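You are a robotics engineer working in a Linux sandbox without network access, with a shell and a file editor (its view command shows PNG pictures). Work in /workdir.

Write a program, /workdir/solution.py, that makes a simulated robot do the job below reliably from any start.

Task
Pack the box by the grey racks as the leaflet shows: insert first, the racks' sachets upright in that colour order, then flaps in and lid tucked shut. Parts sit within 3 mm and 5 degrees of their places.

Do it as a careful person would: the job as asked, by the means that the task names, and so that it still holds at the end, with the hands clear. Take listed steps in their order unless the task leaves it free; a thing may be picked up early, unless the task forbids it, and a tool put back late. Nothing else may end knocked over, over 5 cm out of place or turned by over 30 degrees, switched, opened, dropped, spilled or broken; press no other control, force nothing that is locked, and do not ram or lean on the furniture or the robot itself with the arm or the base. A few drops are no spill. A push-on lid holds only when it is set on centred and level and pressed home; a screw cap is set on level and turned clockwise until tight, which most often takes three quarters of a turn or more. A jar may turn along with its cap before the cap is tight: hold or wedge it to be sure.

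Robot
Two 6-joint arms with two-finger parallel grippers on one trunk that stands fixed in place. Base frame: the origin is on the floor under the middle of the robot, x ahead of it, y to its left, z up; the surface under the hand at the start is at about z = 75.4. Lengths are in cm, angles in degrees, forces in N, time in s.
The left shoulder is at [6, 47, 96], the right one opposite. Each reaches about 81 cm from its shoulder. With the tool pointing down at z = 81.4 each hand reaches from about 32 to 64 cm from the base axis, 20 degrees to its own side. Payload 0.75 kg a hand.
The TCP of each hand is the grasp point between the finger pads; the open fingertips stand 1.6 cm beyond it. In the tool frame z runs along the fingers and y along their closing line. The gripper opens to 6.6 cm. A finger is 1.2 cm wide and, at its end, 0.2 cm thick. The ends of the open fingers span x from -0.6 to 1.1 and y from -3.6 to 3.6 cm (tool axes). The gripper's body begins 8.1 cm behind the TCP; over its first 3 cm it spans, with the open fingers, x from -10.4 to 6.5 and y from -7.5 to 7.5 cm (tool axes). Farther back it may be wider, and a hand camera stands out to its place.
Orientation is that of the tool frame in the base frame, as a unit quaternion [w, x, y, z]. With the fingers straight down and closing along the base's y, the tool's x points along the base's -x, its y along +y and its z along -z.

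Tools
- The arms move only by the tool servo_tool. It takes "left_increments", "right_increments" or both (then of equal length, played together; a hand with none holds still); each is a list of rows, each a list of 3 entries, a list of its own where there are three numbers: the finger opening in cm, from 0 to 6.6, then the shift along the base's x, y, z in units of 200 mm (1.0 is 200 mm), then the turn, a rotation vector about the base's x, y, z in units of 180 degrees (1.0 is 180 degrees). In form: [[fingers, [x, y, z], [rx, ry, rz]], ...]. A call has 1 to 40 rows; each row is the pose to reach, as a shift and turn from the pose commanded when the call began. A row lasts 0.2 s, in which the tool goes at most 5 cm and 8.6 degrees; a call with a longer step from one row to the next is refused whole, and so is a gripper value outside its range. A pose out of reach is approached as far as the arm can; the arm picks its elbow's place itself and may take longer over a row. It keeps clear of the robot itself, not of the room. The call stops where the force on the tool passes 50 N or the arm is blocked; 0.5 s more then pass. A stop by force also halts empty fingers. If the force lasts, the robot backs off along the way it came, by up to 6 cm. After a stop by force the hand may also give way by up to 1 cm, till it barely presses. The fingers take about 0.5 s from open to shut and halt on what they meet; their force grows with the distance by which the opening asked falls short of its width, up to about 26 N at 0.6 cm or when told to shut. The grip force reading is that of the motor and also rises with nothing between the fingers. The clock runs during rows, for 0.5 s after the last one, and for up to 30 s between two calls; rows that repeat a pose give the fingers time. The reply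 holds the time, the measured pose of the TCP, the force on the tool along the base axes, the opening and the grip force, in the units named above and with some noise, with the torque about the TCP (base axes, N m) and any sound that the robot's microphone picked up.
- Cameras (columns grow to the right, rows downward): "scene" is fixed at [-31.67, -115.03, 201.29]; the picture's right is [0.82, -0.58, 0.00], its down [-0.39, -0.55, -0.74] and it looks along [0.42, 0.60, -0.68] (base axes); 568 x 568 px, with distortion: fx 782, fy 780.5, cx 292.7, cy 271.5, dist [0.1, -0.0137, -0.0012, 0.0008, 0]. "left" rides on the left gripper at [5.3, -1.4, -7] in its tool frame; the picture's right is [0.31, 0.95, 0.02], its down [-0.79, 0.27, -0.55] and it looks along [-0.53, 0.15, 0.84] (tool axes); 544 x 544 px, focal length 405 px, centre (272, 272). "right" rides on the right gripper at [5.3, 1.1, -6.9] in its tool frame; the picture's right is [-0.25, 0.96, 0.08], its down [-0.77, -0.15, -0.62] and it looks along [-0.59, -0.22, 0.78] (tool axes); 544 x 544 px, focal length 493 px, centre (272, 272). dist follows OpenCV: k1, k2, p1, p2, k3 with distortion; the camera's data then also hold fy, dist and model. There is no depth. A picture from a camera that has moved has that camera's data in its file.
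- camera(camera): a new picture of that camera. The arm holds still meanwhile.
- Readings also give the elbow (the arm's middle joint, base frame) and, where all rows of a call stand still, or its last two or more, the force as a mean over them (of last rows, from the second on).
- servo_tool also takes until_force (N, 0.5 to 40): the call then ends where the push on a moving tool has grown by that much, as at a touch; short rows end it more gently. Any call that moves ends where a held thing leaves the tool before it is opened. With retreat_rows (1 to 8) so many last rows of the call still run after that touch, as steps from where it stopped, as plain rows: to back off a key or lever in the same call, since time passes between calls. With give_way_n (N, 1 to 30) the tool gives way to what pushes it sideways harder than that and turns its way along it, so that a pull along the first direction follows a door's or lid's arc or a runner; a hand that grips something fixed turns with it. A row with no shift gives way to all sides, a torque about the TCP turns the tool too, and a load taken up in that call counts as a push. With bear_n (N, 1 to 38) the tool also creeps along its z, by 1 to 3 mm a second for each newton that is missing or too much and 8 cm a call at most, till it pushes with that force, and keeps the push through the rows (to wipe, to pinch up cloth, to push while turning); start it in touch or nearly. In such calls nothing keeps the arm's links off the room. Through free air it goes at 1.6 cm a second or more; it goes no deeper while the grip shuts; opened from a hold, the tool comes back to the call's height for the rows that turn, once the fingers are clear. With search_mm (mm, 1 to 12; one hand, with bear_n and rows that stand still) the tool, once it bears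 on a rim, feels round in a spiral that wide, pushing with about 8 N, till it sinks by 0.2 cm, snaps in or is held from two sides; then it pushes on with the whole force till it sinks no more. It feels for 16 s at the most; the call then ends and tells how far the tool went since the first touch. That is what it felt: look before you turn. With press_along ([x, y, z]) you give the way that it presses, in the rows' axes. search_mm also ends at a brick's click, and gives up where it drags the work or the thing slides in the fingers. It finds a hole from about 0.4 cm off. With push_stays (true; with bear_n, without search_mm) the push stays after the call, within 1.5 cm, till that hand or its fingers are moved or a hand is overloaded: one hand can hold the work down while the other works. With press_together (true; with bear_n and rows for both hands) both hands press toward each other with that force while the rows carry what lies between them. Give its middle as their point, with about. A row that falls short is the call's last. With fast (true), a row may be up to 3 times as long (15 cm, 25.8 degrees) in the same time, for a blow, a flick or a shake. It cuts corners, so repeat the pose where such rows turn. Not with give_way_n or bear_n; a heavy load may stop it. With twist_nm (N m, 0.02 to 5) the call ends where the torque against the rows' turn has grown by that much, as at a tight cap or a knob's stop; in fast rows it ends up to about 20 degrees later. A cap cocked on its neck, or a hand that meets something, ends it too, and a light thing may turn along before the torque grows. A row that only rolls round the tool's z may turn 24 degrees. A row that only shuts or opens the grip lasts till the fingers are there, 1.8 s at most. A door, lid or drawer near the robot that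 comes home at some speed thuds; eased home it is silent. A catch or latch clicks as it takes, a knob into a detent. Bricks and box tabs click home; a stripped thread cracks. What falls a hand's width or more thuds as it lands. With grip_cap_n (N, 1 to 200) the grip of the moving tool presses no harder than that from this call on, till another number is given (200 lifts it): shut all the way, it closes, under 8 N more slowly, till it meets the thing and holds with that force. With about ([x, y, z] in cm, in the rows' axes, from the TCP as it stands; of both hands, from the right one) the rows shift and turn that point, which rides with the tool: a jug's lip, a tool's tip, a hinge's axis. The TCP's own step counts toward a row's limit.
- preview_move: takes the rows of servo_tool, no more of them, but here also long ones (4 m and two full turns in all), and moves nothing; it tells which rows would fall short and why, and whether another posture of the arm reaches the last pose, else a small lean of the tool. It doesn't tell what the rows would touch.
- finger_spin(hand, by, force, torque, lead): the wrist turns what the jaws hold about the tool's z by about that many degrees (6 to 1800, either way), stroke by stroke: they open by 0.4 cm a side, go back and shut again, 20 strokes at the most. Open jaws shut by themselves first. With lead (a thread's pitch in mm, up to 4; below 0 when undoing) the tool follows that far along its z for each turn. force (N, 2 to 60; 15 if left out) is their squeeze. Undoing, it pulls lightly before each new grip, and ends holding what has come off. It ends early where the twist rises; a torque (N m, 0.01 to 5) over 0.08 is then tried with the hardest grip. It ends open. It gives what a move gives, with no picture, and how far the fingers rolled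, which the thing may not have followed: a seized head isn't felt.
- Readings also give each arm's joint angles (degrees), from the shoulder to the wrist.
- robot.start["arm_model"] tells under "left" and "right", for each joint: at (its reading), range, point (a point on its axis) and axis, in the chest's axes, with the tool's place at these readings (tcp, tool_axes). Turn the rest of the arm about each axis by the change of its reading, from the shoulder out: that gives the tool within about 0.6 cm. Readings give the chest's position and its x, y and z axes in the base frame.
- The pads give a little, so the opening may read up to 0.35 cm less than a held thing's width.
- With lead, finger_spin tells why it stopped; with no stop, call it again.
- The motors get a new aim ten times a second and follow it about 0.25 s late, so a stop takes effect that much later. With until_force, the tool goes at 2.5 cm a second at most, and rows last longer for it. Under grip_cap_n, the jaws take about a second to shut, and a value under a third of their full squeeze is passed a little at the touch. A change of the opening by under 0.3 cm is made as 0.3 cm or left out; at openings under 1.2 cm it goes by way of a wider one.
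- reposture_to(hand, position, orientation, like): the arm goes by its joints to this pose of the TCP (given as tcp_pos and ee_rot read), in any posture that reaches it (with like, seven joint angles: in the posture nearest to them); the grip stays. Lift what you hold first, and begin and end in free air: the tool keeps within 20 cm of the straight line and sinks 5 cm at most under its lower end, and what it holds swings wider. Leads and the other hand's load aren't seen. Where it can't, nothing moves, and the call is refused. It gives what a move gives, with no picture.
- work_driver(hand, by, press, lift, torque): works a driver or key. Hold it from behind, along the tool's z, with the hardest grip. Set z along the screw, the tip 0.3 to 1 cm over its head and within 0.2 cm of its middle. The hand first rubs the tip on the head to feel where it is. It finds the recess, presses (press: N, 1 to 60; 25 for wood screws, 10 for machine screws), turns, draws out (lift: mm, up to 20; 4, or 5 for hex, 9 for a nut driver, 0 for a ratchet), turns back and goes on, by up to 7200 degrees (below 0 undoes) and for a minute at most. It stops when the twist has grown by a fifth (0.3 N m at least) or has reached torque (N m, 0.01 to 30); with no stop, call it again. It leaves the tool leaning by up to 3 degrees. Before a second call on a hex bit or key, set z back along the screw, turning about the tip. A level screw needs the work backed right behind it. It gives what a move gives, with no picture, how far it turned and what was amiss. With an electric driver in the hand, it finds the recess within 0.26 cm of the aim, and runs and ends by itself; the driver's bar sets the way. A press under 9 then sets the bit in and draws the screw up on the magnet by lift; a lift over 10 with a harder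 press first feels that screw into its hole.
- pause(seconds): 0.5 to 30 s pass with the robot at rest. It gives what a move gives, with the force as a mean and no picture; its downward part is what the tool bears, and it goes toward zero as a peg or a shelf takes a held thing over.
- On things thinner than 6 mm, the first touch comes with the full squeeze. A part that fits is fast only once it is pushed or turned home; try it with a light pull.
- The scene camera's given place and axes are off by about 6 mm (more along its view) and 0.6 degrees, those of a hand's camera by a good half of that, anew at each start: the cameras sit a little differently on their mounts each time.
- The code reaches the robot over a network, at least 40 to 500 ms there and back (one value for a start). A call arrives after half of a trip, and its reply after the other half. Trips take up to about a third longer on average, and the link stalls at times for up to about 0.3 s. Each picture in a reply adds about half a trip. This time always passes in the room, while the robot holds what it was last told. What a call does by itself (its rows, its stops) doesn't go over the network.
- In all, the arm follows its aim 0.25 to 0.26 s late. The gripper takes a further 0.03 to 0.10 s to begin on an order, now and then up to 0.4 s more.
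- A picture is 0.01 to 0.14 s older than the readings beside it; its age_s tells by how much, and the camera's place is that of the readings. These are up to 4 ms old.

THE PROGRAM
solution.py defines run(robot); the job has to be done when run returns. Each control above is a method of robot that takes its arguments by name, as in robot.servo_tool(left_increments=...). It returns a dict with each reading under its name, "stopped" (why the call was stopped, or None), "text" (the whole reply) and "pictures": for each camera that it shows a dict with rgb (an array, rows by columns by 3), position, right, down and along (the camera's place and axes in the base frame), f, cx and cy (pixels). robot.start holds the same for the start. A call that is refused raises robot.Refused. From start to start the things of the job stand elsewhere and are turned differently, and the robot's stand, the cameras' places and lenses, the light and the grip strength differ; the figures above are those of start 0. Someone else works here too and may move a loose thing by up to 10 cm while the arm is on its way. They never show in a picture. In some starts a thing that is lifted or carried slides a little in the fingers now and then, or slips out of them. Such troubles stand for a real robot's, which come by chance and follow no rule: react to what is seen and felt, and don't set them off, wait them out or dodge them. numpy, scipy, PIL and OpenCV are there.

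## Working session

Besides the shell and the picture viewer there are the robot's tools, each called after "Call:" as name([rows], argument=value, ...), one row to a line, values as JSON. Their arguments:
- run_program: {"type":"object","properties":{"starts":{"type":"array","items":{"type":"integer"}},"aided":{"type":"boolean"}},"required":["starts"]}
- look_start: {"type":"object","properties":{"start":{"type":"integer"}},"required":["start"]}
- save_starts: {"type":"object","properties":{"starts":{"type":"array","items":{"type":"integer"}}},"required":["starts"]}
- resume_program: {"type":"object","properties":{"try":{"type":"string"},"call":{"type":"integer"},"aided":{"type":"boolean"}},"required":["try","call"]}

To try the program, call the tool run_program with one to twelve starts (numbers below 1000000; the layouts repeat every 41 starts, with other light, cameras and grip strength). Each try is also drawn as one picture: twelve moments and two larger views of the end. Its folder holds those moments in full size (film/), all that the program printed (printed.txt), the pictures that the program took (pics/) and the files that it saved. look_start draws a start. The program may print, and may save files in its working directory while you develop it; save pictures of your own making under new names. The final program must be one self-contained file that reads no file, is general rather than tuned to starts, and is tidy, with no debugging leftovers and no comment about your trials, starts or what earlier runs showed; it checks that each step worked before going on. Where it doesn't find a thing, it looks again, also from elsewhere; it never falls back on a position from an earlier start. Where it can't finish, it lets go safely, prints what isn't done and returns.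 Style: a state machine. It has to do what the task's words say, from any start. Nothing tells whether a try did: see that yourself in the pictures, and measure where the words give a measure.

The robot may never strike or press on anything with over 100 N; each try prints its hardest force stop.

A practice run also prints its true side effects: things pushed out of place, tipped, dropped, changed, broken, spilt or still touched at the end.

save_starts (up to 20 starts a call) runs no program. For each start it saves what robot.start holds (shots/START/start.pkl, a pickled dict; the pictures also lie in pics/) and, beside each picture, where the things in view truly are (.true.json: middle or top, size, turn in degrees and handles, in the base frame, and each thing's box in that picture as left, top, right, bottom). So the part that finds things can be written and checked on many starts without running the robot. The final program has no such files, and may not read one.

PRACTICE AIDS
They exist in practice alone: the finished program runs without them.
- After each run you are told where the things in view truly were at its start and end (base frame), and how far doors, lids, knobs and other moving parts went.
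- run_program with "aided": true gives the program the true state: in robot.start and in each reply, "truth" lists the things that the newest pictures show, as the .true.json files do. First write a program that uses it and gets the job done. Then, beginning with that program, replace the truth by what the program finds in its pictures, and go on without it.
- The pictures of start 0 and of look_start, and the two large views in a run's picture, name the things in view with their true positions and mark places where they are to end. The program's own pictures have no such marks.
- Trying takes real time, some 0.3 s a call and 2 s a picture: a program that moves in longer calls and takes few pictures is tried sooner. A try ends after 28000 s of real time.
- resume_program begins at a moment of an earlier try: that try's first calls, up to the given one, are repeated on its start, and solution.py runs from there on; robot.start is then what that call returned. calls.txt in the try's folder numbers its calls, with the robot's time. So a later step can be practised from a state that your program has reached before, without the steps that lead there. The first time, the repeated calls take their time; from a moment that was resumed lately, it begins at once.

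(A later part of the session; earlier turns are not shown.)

```bash
cd /workdir && ls runs | tail -12 && for d in runs/045_*; do cp solution.py $d/solution.py; done; mkdir -p out/src_045 && cp src/*.py out/src_045/ && wc -l src/*.py dev/rec.py && cat src/70_job.py
```

```text
044_start25
044_start3
044_start39
044_start5
045_start14
045_start18
045_start26
045_start34
045_start36
045_start4
045_start7
045_start8
    93 src/10_geom.py
   159 src/20_shapes.py
   326 src/30_vision.py
   305 src/40_arms.py
   206 src/50_plan.py
   286 src/60_scene.py
   515 src/70_job.py
   107 dev/rec.py
  1997 total


# ---------------------------------------------------------------- the job

GRIP_CAP = 9
SACHET_BITE, SACHET_HOVER, SACHET_CARRY = 1.2, 7.2, 10.3
SACHET_LEAN, RELEASE_OPENING = 2.4, 0.9
SACHET_BODY = lattice([-SACHET_X, SACHET_X], [-0.4, 0.4], [0, -SACHET_HEIGHT])


class Job:
    """The state machine. Each state is a method that gives the name of the next one."""

    def __init__(self, robot):
        self.rig = Rig(robot)
        self.world, self.scene = self.rig.world, Scene(self.rig)
        self.sachet = self.hand = self.grip = self.pitch = None
        self.unfolded = list(HANDS)

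    def planner(self):
        scene = self.scene
        front = min(scene.where(rack)[0, 3] for rack in scene.racks.values()) - 4
        return Planner(self.rig.arms, self.world.scale, scene.leaflet_block(), scene.part_blocks(headroom=9), front)

    def insert_top(self):
        T = self.world.thing("insert")
        return pose((0, 0, wrap(yaw_of(T) + 25, 180) - 25), T[:3, 3] + (0, 0, RIB_TOP * self.world.scale))

    def seat(self, sachet):
        """The pose in which a sachet is to end."""
        insert = self.scene.insert_in_box
        return self.scene.in_box(shift(y=insert[1, 3]) @ box_seat(sachet.slot) @ rot_z(yaw_of(insert)))

    def packed(self):
        return [sachet for sachet in self.scene.sachets if sachet.status == "packed"]

    def held(self):
        return self.world.hand(self.hand) @ self.grip

    def take_up(self, hand, T, outline):
        self.hand, self.grip = hand, inv(self.world.hand(hand)) @ T
        self.scene.loads[hand] = placed(self.grip, outline)

    def let_go(self, opening):
        self.rig.grip(self.hand, opening)
        self.grip, self.scene.loads[self.hand] = None, np.zeros((0, 4))

    def free_hands(self):
        return HANDS if self.grip is None else (OTHER[self.hand],)

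    def sight_box(self, picture):
        before = self.scene.box
        if not self.scene.spot("box", picture, 12):
            raise Trouble("the box can't be seen")
        by, turn = gap(before, self.scene.box)
        if norm(by) > 2 or norm(turn) > 10:
            raise Trouble("the box has moved")

    def survey(self):
        scene = self.scene = Scene(self.rig)
        self.rig.go_both({hand: [shift(27, SIDE[hand] * 21, 106) @ pointing(0, -8)] for hand in HANDS}, opening=6.6)
        for hand in HANDS:
            scene.find_rack(hand)
        order = scene.read_leaflet()
        left, right = (scene.where(scene.racks[hand])[:3, 3] for hand in HANDS)
        first = scene.find("box", HANDS[::-1], (left + right) / 2 + (7, 0, 0))
        for hand in (first, OTHER[first]):
            scene.locate("box", hand, 26, -SIDE[hand] * 10, -8)
            scene.locate("box", hand, 27, -SIDE[hand] * 65, 22)
            scene.park(hand)
        scene.find("insert", ["left"], left + (14, 0, 0))
        scene.sachets = scene.find_sachets("left") + scene.find_sachets("right")
        for sachet, colour in zip(scene.sachets, name_colours([sachet.hue for sachet in scene.sachets], 2)):
            sachet.colour = colour
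        scene.sachets.sort(key=lambda sachet: order.index(sachet.colour))
        for slot, sachet in enumerate(scene.sachets):
            sachet.slot = slot
        note(order, [s.colour[0] + s.hand[0] for s in scene.sachets])  #D
        return "place_box"

    def place_box(self):
        """Slide the box to where both hands reach into it."""
        scene, scale = self.scene, self.world.scale
        moves = [(sachet.hand, scene.top_of(sachet), scaled(box_seat(sachet.slot), scale))
                 for sachet in scene.sachets if sachet.status != "packed"]
        if "insert" in scene.known:
            moves.append(("left", self.insert_top(), shift(z=RIB_TOP)))
        plan = self.planner().place_for(scene.box, moves, self.free_hands())
        if not plan:
            return "next_step"
        hand, route = plan
        note('  plan', hand, route[-1][:2, 3], float(yaw_of(route[-1])))  #D
        before = scene.box
        scene.park(OTHER[hand])
        if norm(gap(before, scene.locate("box", hand))[0]) > 1:
            raise Trouble("the box has moved")
        scene.travel(hand, moved(wall_grip(scene.box, scale, hand), (0, 0, 6)), opening=6.6)
        self.sight_box(scene.look(hand))
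        grips = [wall_grip(T, scale, hand) for T in [scene.box] + route]
        self.rig.move(hand, moved(grips[0], (0, 0, 4)), opening=3)
        self.rig.settle(hand, grips[0], (0.5, 0.35, 0.3))
        self.rig.grip(hand, 0, grip_cap_n=GRIP_CAP)
        self.rig.move(hand, *[moved(T, (0, 0, 0.3)) for T in grips], speed=6)
        self.rig.move(hand, grips[-1], speed=4)
        self.rig.grip(hand, 3)
        self.rig.move(hand, moved(grips[-1], (0, 0, 6)))
        self.world.put("box", route[-1], 1)
        if norm(gap(route[-1], scene.locate("box", hand))[0]) > 2:
            raise Trouble("the box didn't come along")
        scene.park(hand)
        return "next_step"

    def next_step(self):
        scene = self.scene
        if scene.insert_in_box is None:
            return "set_insert" if self.grip is not None else "take_insert" if "insert" in scene.known else "check_insert"
        self.sachet = next((sachet for sachet in scene.sachets if sachet.status != "packed"), None)
        if self.sachet:
            return {"racked": "take_sachet", "held": "set_sachet", "lost": "check_sachets"}[self.sachet.status]
        return "check_flaps" if scene.lid == LID_OPEN else "check_lid"

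    def take_insert(self):
        """Grip the insert across its five middle ribs, no deeper than lets the fingers open between them."""
        scene, world, scale = self.scene, self.world, self.world.scale
        scene.locate("insert", "left", 24, yaw_of(self.insert_top()))
        pitch, _ = self.planner().pitch_for("left", self.insert_top(), scene.in_box(shift(z=RIB_TOP)), scene.box)
        span = (4 * RIB_PITCH + 0.55) * scale
        bite = RIB_TOP - RIB_FLANK + finger_depth(0.52, pitch)
        scene.travel("left", tips_at(self.insert_top() @ shift(-2.5), 0, pitch, -2.5), opening=span + 0.35)
        if not world.measure("insert", scene.look("left"), INSERT, 0.65, (12, 8, 5, 3, 2)):
            raise Trouble("the insert isn't under the hand")
        top = self.insert_top() @ shift(0.25)
        self.rig.move("left", *[tips_at(top, 0, pitch, depth) for depth in (-3.7, -2.2)], speed=4.5, rest=0)
        self.rig.settle("left", tips_at(top, 0, pitch, -0.9), (0.25, 0.12, 0.3))
        self.rig.settle("left", tips_at(top, 0, pitch, bite), (0.3, 0.25, 0.12))
        width = self.rig.grip("left", 0, grip_cap_n=GRIP_CAP)
        note('  width', float(width), float(span), 'pitch', pitch)  #D
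        if abs(width - span) > 0.4:
            self.rig.grip("left", min(width + 0.3, 6.6))
            raise Trouble("the fingers missed the insert's ribs")
        self.take_up("left", self.insert_top() @ shift(z=-RIB_TOP * scale),
                     balls_at(lattice(np.linspace(-5, 5, 4), np.linspace(-6.8, 6.8, 5), 0)))
        scene.known.discard("insert")
        self.rig.lift("left", 10.5, speed=8)
        return "set_insert"

    def watch(self, hand, T, tool, headings=(82, 70, 58, 46, 35), pitches=(32, 22)):
        """Turn a hand's camera on the pose T from the box's side, clear of the other hand at the pose tool."""
        avoid = [block(shift(*ball[:3]), (0, 0, -8), (0, 0, 3), ball[3] + 1) for ball in placed(tool, BODY_BALLS)]
        views = [(distance, yaw_of(self.scene.box) - SIDE[hand] * heading, pitch)
                 for heading in headings for pitch in pitches for distance in (26, 30)]
        self.scene.face(hand, T[:3, 3], views, avoid)

    def set_insert(self):
        scene, world = self.scene, self.world

        def holding(height, back=0.0):
            return scene.in_box(shift(back, 0, height)) @ inv(self.grip)

        self.watch("right", scene.in_box(shift(z=7.5)), holding(7.5))
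        self.sight_box(scene.look("right"))
        scene.travel("left", holding(11))
        for height in (9.4, 7.7):
            self.rig.settle("left", holding(height), (0.3, 0.3, 0.4))
            for hand, doubt in (("left", spread(0.2, 0.15, 0.2, 1, 3, 1)), ("right", spread(0.15, 0.05, 0.15, 0.5, 1, 0.5))):
                picture = scene.look(hand)
                fit = fit_shape(picture, INSERT, world.view(picture, self.held()), doubt, (6, 4, 3, 2, 1.5))
                note('  held', hand, float(fit.support), fit.change); mark(picture, fit.pose, INSERT)  #D
                scene.spot("box", picture.without(apply(fit.pose, INSERT.points)))
                if fit.support > 0.6:
                    self.grip = inv(world.hand("left")) @ world.unview(picture, fit.pose)
                elif hand == "left":
                    raise Trouble("the insert isn't in the hand")
            compare(self, 'insert', self.held() @ shift(z=1.35))  #D
        self.rig.move("left", holding(8.8, 0.12), speed=6, rest=0)
        self.rig.settle("left", holding(7.2, 0.12), (0.1, 0.08, 0.3))
        self.rig.move("left", holding(5.7, 0.12), holding(4), holding(2.2), speed=4.5, rest=0)
        self.rig.settle("left", holding(0.6), (0.13, 0.3, 0.3))
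        self.let_go(self.rig.arms["left"].width + 0.3)
        self.rig.lift("left", 1.2, speed=4.5, rest=0)
        if self.rig.grip("left", 6.6) < 6.45:
            note('  WEDGED')  #D
            self.rig.grip("left", self.rig.arms["left"].width - 0.3)
        self.rig.lift("left", 8)
        return "check_insert"

    def check_insert(self):
        scene, world = self.scene, self.world
        scene.shapes["box"] = OPEN_BOX
        scene.face("left", scene.in_box(shift(z=4))[:3, 3],
                   [(distance, yaw_of(scene.box), pitch) for pitch in (-15, -8, 0, 8, 16) for distance in (24, 21, 19)])
        picture = scene.look("left")
        world.loosen("box", 0.2)
        self.sight_box(picture)
        floor = world.view(picture, scene.in_box(shift(z=BOX_FLOOR)))
        fit = fit_shape(picture, RIBS, floor, spread(0.15, 0.15, 0.1, 0.5, 0.5, 1), (4, 3, 2, 1.2))
        note('  insert in box', float(fit.support), fit.change); mark(picture, fit.pose, RIBS)  #D
        compare(self, 'insert', world.unview(picture, fit.pose) @ shift(z=1.35))  #D
        if fit.support < 0.6:
            raise Trouble("the insert doesn't lie in the box")
        scene.insert_in_box = nudged(np.eye(4), fit.change * [1, 1, 0, 0, 0, 1])
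        return "next_step"

    def sight_sachet(self, sachet, views, spans):
        scene, hand = self.scene, sachet.hand
        top = scene.top_of(sachet)
        scene.face(hand, top[:3, 3] - (0, 0, 1), [(d, yaw_of(top) + heading, p) for d, heading, p in views])
        picture = scene.look(hand)
        T, quality = search_sachet(picture, sachet.hue, self.world.view(picture, top), spans)
        note('  sight', float(quality), difference(self.world.view(picture, top), T)); mark(picture, T)  #D
        if quality < 0.3:
            scene.find_in_rack(sachet)
            raise Trouble(f"a {sachet.colour} sachet isn't where it was")
        sachet.sighting = Sighting(hand, picture.joints, T)

    def take_sachet(self):
        scene, world, sachet, hand = self.scene, self.world, self.sachet, self.sachet.hand
        self.pitch, _ = self.planner().pitch_for(hand, scene.top_of(sachet), self.seat(sachet), scene.box)
        if norm(gap(world.hand(OTHER[hand]), scene.box)[0][:2]) < 14:
            scene.park(OTHER[hand])
        slants = [(d, SIDE[hand] * heading, 8) for heading in (-55, -40, 55) for d in (22, 26)]
        self.sight_sachet(sachet, slants, (2.4, 1.5, 0, 0, 0, 8))
        self.sight_sachet(sachet, itertools.product((17, 21, 25), [-SIDE[hand] * 15], (5, 15)), (0, 0.9, 0, 0, 0, 4))
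        top = scene.top_of(sachet)
        scene.travel(hand, tips_at(top, 0, self.pitch, -2.5), opening=2)
        self.rig.move(hand, tips_at(top, 0, self.pitch, -0.6), speed=5, rest=0)
        self.pinch_sachet(hand, top, SACHET_BITE)
        self.rig.lift(hand, 3, speed=5, rest=0)
        self.rig.lift(hand, SACHET_CARRY - 3.8, speed=12, rest=0)
        return "set_sachet"

    def pinch_sachet(self, hand, top, bite):
        self.rig.settle(hand, tips_at(top, 0, self.pitch, bite), (0.4, 0.25, 0.15))
        width = self.rig.grip(hand, 0, grip_cap_n=GRIP_CAP)
        note('  pitch', self.pitch, 'width', float(width))  #D
        if not self.rig.arms[hand].squeezes or width > 0.7:
            self.rig.grip(hand, width + RELEASE_OPENING)
            raise Trouble(f"the fingers missed a {self.sachet.colour} sachet")
        self.sachet.status = "held"
        self.take_up(hand, top, balls_at(lattice(np.linspace(-4.7, 4.7, 5), 0, [0, -3, -6]), 0.2))
        self.grip[1, 3] = 0

    def slots_in(self, picture):
        """The picture less what the sachets hide of the insert."""
        poses = [self.seat(sachet) for sachet in self.packed()] + ([] if self.grip is None else [self.held()])
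        return picture.without(*(apply(self.world.view(picture, T), SACHET_BODY) for T in poses))

    def sight_slots(self, picture):
        """Learn where the box stands from its outline and the free ribs."""
        ribs = self.scene.insert_in_box @ shift(z=BOX_FLOOR)
        shape = Shape([*OPEN_BOX.edges, *apply(ribs, INSERT.edges)], [*OPEN_BOX.faces, *apply(ribs, INSERT.faces)])
        return self.world.measure("box", self.slots_in(picture), shape, 0.5, (10, 7, 5, 3, 2))

    def sight_held(self, cov, depth=SACHET_HEIGHT):
        """See with the other hand how the sachet hangs in the fingers. Takes and gives the doubt about that."""
        world, hue, picture = self.world, self.sachet.hue, self.rig.look(OTHER[self.hand])
        T, quality = search_sachet(picture, hue, world.view(picture, self.held()), (2, 0, 1.2, 0, 12, 0), min(depth, 3.2))
        if quality < 0.15:
            raise Trouble(f"the {self.sachet.colour} sachet can't be seen in the hand")
        self.sight_box(self.scene.past_other_hand(picture).without(apply(T, SACHET_BODY)))
        expected = world.view(picture, self.held())
        slip = difference(expected, T) * [1, 0, 1, 0, 1, 0]
        cov = cov + spread(0.04, 0.04, 0.04, 0.3, 0.3, 0.3) + spread(*slip) * (norm(slip / [1, 1, 1, 9, 9, 9]) > 0.5)
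        fit = fit_sachet(picture, hue, expected, cov, T, depth)
        note('  held', float(quality), float(fit.support), fit.change); mark(picture, fit.pose, sachet_shape(depth))  #D
        self.grip = nudged(self.grip, fit.change)
        hang(self)  #D
        return fit.cov

    def lean(self):
        """A sachet is set down leaning on the rib away from the others, as it would else topple farther."""
        return -SACHET_LEAN if self.sachet.slot == 9 else SACHET_LEAN

    def holding(self, height):
        """The tool pose that holds the sachet this far above its seat."""
        tall = SACHET_HEIGHT * self.world.scale
        return self.seat(self.sachet) @ shift(z=height - tall) @ rot_x(self.lean()) @ shift(z=tall) @ inv(self.grip)

    def set_sachet(self):
        scene, hand, other = self.scene, self.hand, OTHER[self.hand]
        middle = self.seat(self.sachet) @ shift(z=SACHET_HOVER - 4.5)
        self.watch(other, middle, self.holding(SACHET_HOVER), (48, 55, 40, 62), (22, 32))
        scene.travel(hand, self.holding(SACHET_CARRY), speed=12)
        self.rig.move(hand, self.holding(SACHET_HOVER), speed=5)
        self.sight_slots(scene.look(hand))
        about_pinch = np.eye(6)
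        about_pinch[1, 3] = -np.radians(SACHET_BITE)
        cov = self.sight_held(about_pinch @ spread(0.4, 0.06, 0.3, 5, 3, 5) @ about_pinch.T)
        self.watch(other, middle, self.holding(SACHET_HOVER))
        cov = self.sight_held(cov)
        self.rig.move(hand, self.holding(SACHET_HOVER + 0.8), speed=5, rest=0)
        self.rig.move(hand, self.holding(SACHET_HOVER - 0.6), self.holding(4.6), speed=5, rest=0)
        self.rig.settle(hand, self.holding(3.1), (0.25, 0.15, 0.3))
        hang(self)  #D
        self.sight_held(cov, 1.5)
        self.release_sachet()
        return "check_sachets"

    def finger_lift(self, tool):
        """How much higher than at this pose the opened fingers must stay to clear neighbours, walls and flaps."""
        slot, taken, lifts = self.sachet.slot, [sachet.slot for sachet in self.packed()], [0.0]
        T = inv(self.seat(self.sachet)) @ tool
        for side in (1, -1):
            _, ys, zs = apply(T, (FINGER_BACK + (0, RELEASE_OPENING / 2, 0)) * (1, side, 1)).T / self.world.scale
            wall = BOX_Y - 0.12 - 4.5 * RIB_PITCH - side * self.scene.insert_in_box[1, 3]
            limits = [(RIB_PITCH + (0.1 if side * self.lean() > 0 else 0.3), 0)] * (slot - side in taken)
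            limits += [(wall, 0.35), (wall + 1.3, 2.55)] * (slot - side not in range(10))
            lifts += [z - np.interp(y, side * ys, zs) for y, z in limits]
        return max(lifts)

    def release_sachet(self):
        """Lower the sachet as far as the fingers have room, and let go."""
        hand = self.hand
        self.rig.settle(hand, self.holding(0.05 + self.finger_lift(self.holding(0))), (0.11, 0.08, 0.17))
        trace(self, 'low')  #D
        self.let_go(RELEASE_OPENING)
        self.sachet.status = "lost"
        trace(self, 'open')  #D
        self.rig.lift(hand, 1.1, speed=6, rest=0)
        self.rig.grip(hand, 1.8)
        self.rig.lift(hand, 4.5, rest=0)
        trace(self, 'off')  #D

    def look_into_box(self, heading, pitches):
        """A close picture of the sachets' tops, and the box's pose in it."""
        scene, world = self.scene, self.world
        views = [(distance, yaw_of(scene.box) + heading, pitch) for pitch in pitches for distance in (18, 20, 16)]
        scene.face(self.hand, self.seat(self.sachet)[:3, 3], views)
        picture = scene.look(self.hand)
        self.sight_box(picture)
        fit = fit_shape(picture, OPEN_BOX, world.view(picture, scene.box), spread(0.1, 0.1, 0.05, 0.2, 0.2, 0.3), (3, 2, 1.2))
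        return picture, fit.pose

    def check_sachets(self):
        """Measure the tops of the sachet last handled and of its neighbours."""
        scene, world, last = self.scene, self.world, self.sachet
        world.loosen("box", 0.1)
        above, box_above = self.look_into_box(0, (-15, -5, 5, 15, 25))
        aside, box_aside = self.look_into_box(-90 * SIDE[self.hand], (0, 8, 16, 24, 32))
        last.status = "packed"
        fit = fit_shape(self.slots_in(above), RIBS, box_above @ scene.insert_in_box @ shift(z=BOX_FLOOR),
                        spread(0.08, 0.12, 0.02, 0.1, 0.1, 0.5), (4, 3, 2, 1.2))
        note('  ribs', float(fit.support), fit.count, fit.change)  #D
        if fit.support > 0.55:
            scene.insert_in_box = nudged(scene.insert_in_box, fit.change * [1, 1, 0, 0, 0, 1])
        near = [sachet for sachet in self.packed() if abs(sachet.slot - last.slot) < 2]
        for sachet in near:
            seat = scaled(inv(scene.box) @ self.seat(sachet), 1 / world.scale)
            across, quality = top_edge(above, sachet.hue, box_above @ seat)
            along_slot, clear = side_edges(aside, sachet.hue, box_aside @ seat @ shift(y=across))
            sachet.offset = along_slot, across
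            mark(above, box_above @ seat @ shift(y=across), _TOP); top_note(self, sachet, quality, clear)  #D
        return "next_step"

    def straighten_sachet(self):
        """Take a seated sachet by its top edge and set it down anew."""
        scene, sachet, hand = self.scene, self.sachet, self.hand
        sachet.straightened += 1
        top = self.seat(sachet) @ shift(*sachet.offset) @ rot_x(self.lean())
        self.pitch, _ = self.planner().pitch_for(hand, top, top, scene.box)
        scene.travel(hand, tips_at(top, 0, self.pitch, -4.5), opening=RELEASE_OPENING)
        self.rig.move(hand, tips_at(top, 0, self.pitch, -2.6), speed=5, rest=0)
        self.rig.settle(hand, tips_at(top, 0, self.pitch, -1.0), (0.3, 0.12, 0.3))
        self.pinch_sachet(hand, top, SACHET_BITE - min(self.finger_lift(tips_at(top, 0, self.pitch, SACHET_BITE)), 0.8))
        self.rig.move(hand, self.holding(1.6), speed=4.5, rest=0)
        self.release_sachet()
        return "check_sachets"

    def push(self, hand, *poses, speed=2.5, **how):
        """Move in touch with the box, going on where the robot takes a card that springs away for a lost load."""
        for _ in range(4):
            if not self.rig.go(hand, *poses, speed=speed, touching=True, **how):
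                tell(self, hand)  #D
                return
            here = self.world.hand(hand)
            poses = poses[np.argmin([norm(gap(here, T)[0]) for T in poses]):]
        raise Trouble(f"the {hand} hand can't get on")

    def open_flaps(self, picture):
        """The hands on whose sides a flap still stands up."""
        box = self.world.view(picture, self.scene.box)
        support = {hand: max(edge_support(picture, Shape(flap_parts(SIDE[hand], angle)[0], step=0.2), box)
                             for angle in range(100, 130, 3)) for hand in HANDS}
        note('  flaps', np.array(list(support.values())))  #D
        return [hand for hand in HANDS if support[hand] > 0.45]

    def check_flaps(self):
        scene = self.scene
        scene.park("right")
        scene.locate("box", "left", 26, yaw_of(scene.box), 0)
        seen_open = self.open_flaps(scene.look("left"))
        self.unfolded = [hand for hand in HANDS if hand in self.unfolded + seen_open]
        sachets(self)  #D
        return "fold_flaps" if self.unfolded else "lower_lid"

    def fold_flaps(self):
        scene = self.scene
        for hand in list(self.unfolded):
            scene.park(OTHER[hand])
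            closing = Closing(scene.locate("box", hand, 24, yaw_of(scene.box), -12), self.world.scale)
            sweep = closing.flap_sweep(hand)
            scene.travel(hand, closing.flap(hand, 10, 11), sweep[0], opening=0)
            scene.shapes["box"] = BOX_AND_LID
            self.push(hand, *sweep[1:])
            self.push(hand, closing.flap(hand, 5.7, 9), closing.flap(hand, 8, 13), speed=6)
            self.unfolded.remove(hand)
        return "check_flaps"

    def lower_lid(self):
        """Draw the lid forward while both flaps are held in, then crease its hinge."""
        scene, closing = self.scene, Closing(self.scene.box, self.world.scale)
        scene.travel("left", moved(closing.hook(127, y=12), (0, 0, 3)), opening=6.6)
        scene.travel("right", closing.flap("right", 7.5, 11), opening=0)
        self.push("right", *closing.flap_sweep("right")[1:])
        scene.shapes["box"], scene.lid = BOX_BODY, 70
        self.push("left", closing.hook(127), closing.hook(100), closing.hook(82, 6.5), closing.drawing(6.6, 27, 8.6), speed=6)
        self.push("left", closing.drawing(6.6, 27))
        for opening, lean in ((5.8, 33), (5.0, 36)):
            self.push("left", closing.drawing(opening, lean), opening=opening)
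        self.push("right", closing.flap("right", 5.7, 7.5), closing.flap("right", 10, 8.5), closing.over_lid(11, 14), speed=6)
        self.push("left", closing.drawing(4, 35), opening=4)
        self.push("right", closing.over_lid(5, 14), closing.over_lid(5, 12.3), speed=6)
        self.push("left", closing.drawing(4, 35, 7.3), closing.drawing(4, 35, 8, 10), speed=4)
        self.push("left", closing.drawing(4, 5, 14, 17), speed=16)
        self.push("right", closing.over_lid(5, 7.7), speed=4)
        self.push("right", closing.over_lid(5, 14), speed=6)
        scene.lid = 30
        return "check_lid"

    def check_lid(self):
        scene, world = self.scene, self.world
        views = [(distance, yaw_of(scene.box) + heading, 15) for heading in (30, 15, 0) for distance in (24, 27, 30)]
        scene.face("right", scene.in_box(shift(-2, 0, 5))[:3, 3], views)
        picture = scene.look("right")
        world.loosen("box", 0.4)
        scene.spot("box", picture, 12)
        angles = np.r_[0:50, 50:130:3]
        support = [edge_support(picture, Shape(lid_parts(angle, TUCK_OPEN)[0][:3]), world.view(picture, scene.box))
                   for angle in angles]
        scene.lid = angles[np.argmax(support)]
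        note('  lid', scene.lid, float(max(support)), np.array(support[:8])); self.open_flaps(picture); sachets(self)  #D
        return "lower_lid" if scene.lid > 50 else "tuck_lid" if scene.lid > 9 else "press_lid" if scene.lid > 2 else "finish"

    def tuck_lid(self):
        """Bend the tuck flap against a backstop, and lead it inside the front wall."""
        scene, closing = self.scene, Closing(self.scene.box, self.world.scale)
        scene.travel("right", closing.shoehorn(-7.3, 14, 12), opening=TUCK_OPENING * self.world.scale)
        self.push("right", closing.shoehorn(-7.3, 7.9, 12), speed=5)
        yaw = self.planner().backstop_yaw(scene.box)
        scene.travel("left", closing.backstop(yaw, 2, 6, 5), opening=0)
        self.rig.move("left", closing.backstop(yaw, 1.5), speed=8)
        self.rig.settle("left", closing.backstop(yaw, 0.7), (0.6, 0.3, 0.2))
        self.push("left", closing.backstop(yaw, -0.2))
        for stage in ((-6.3, 7.85, 12), (-5.5, 7.75, 17), (-4.7, 7.55, 20), (-4.6, 6.0, 26), (-4.6, 5.7, 19), (-4.6, 5.7, 12),
                      (-4.8, 6.0, 7), (-5.2, 7.1, -2)):
            self.push("right", closing.shoehorn(*stage), speed=3)
        self.push("right", closing.shoehorn(-5, 8.5, 0))
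        self.push("left", closing.backstop(yaw, 1.5), closing.backstop(yaw, 2, 10, 5), speed=6)
        self.press(closing)
        return "check_lid"

    def press(self, closing):
        self.push("right", closing.shoehorn(-4, 8.5, 4), closing.shoehorn(-4, 5.8, 4))
        self.push("right", closing.shoehorn(-4, 12, 4), speed=6)

    def press_lid(self):
        closing = Closing(self.scene.box, self.world.scale)
        self.scene.travel("right", closing.shoehorn(-4, 12, 4), opening=TUCK_OPENING * self.world.scale)
        self.press(closing)
        return "check_lid"

    def finish(self):
        for hand in HANDS:
            self.scene.park(hand)
        print("The box is packed and shut.")
        return "done"

    def recover(self):
        """Get the hands clear, and find out what they still hold and where the box stands."""
        scene, world = self.scene, self.world
        if not scene.sachets:
            return "survey"
        if self.grip is not None and not self.rig.arms[self.hand].squeezes:
            self.let_go(self.rig.arms[self.hand].width)
            if self.sachet:
                self.sachet.status = "lost"
        for hand in HANDS:
            if hand in self.free_hands() and self.rig.arms[hand].squeezes:
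                self.rig.grip(hand, min(self.rig.arms[hand].width + 1.5, 6.6))
            self.rig.go(hand, moved(world.hand(hand), (0, 0, max(world.table + 16 - world.hand(hand)[2, 3], 0))), speed=6)
        hand = max(self.free_hands(), key=lambda hand: SIDE[hand] * scene.box[1, 3])
        scene.park(OTHER[hand])
        world.loosen("box", 0.3)
        scene.locate("box", hand)
        return "place_box" if scene.shapes["box"] in (EMPTY_BOX, OPEN_BOX) else "next_step"

    def run(self, state="survey"):
        visits = Counter()
        while state != "done":
            snapshot(self, state)  #D
            visits[state, self.sachet] += 1
            if visits[state, self.sachet] > 3 and state not in ("next_step", "check_lid", "check_sachets", "place_box"):
                print("giving up in", state)
                break
            try:
                state = getattr(self, state)()
            except (Trouble, self.rig.robot.Refused) as trouble:
                print(f"{state}: {trouble}")
                note('TROUBLE', trouble)  #D
                state = "recover"
        snapshot(self, state)  #D


def run(robot):
    Job(robot).run()
```

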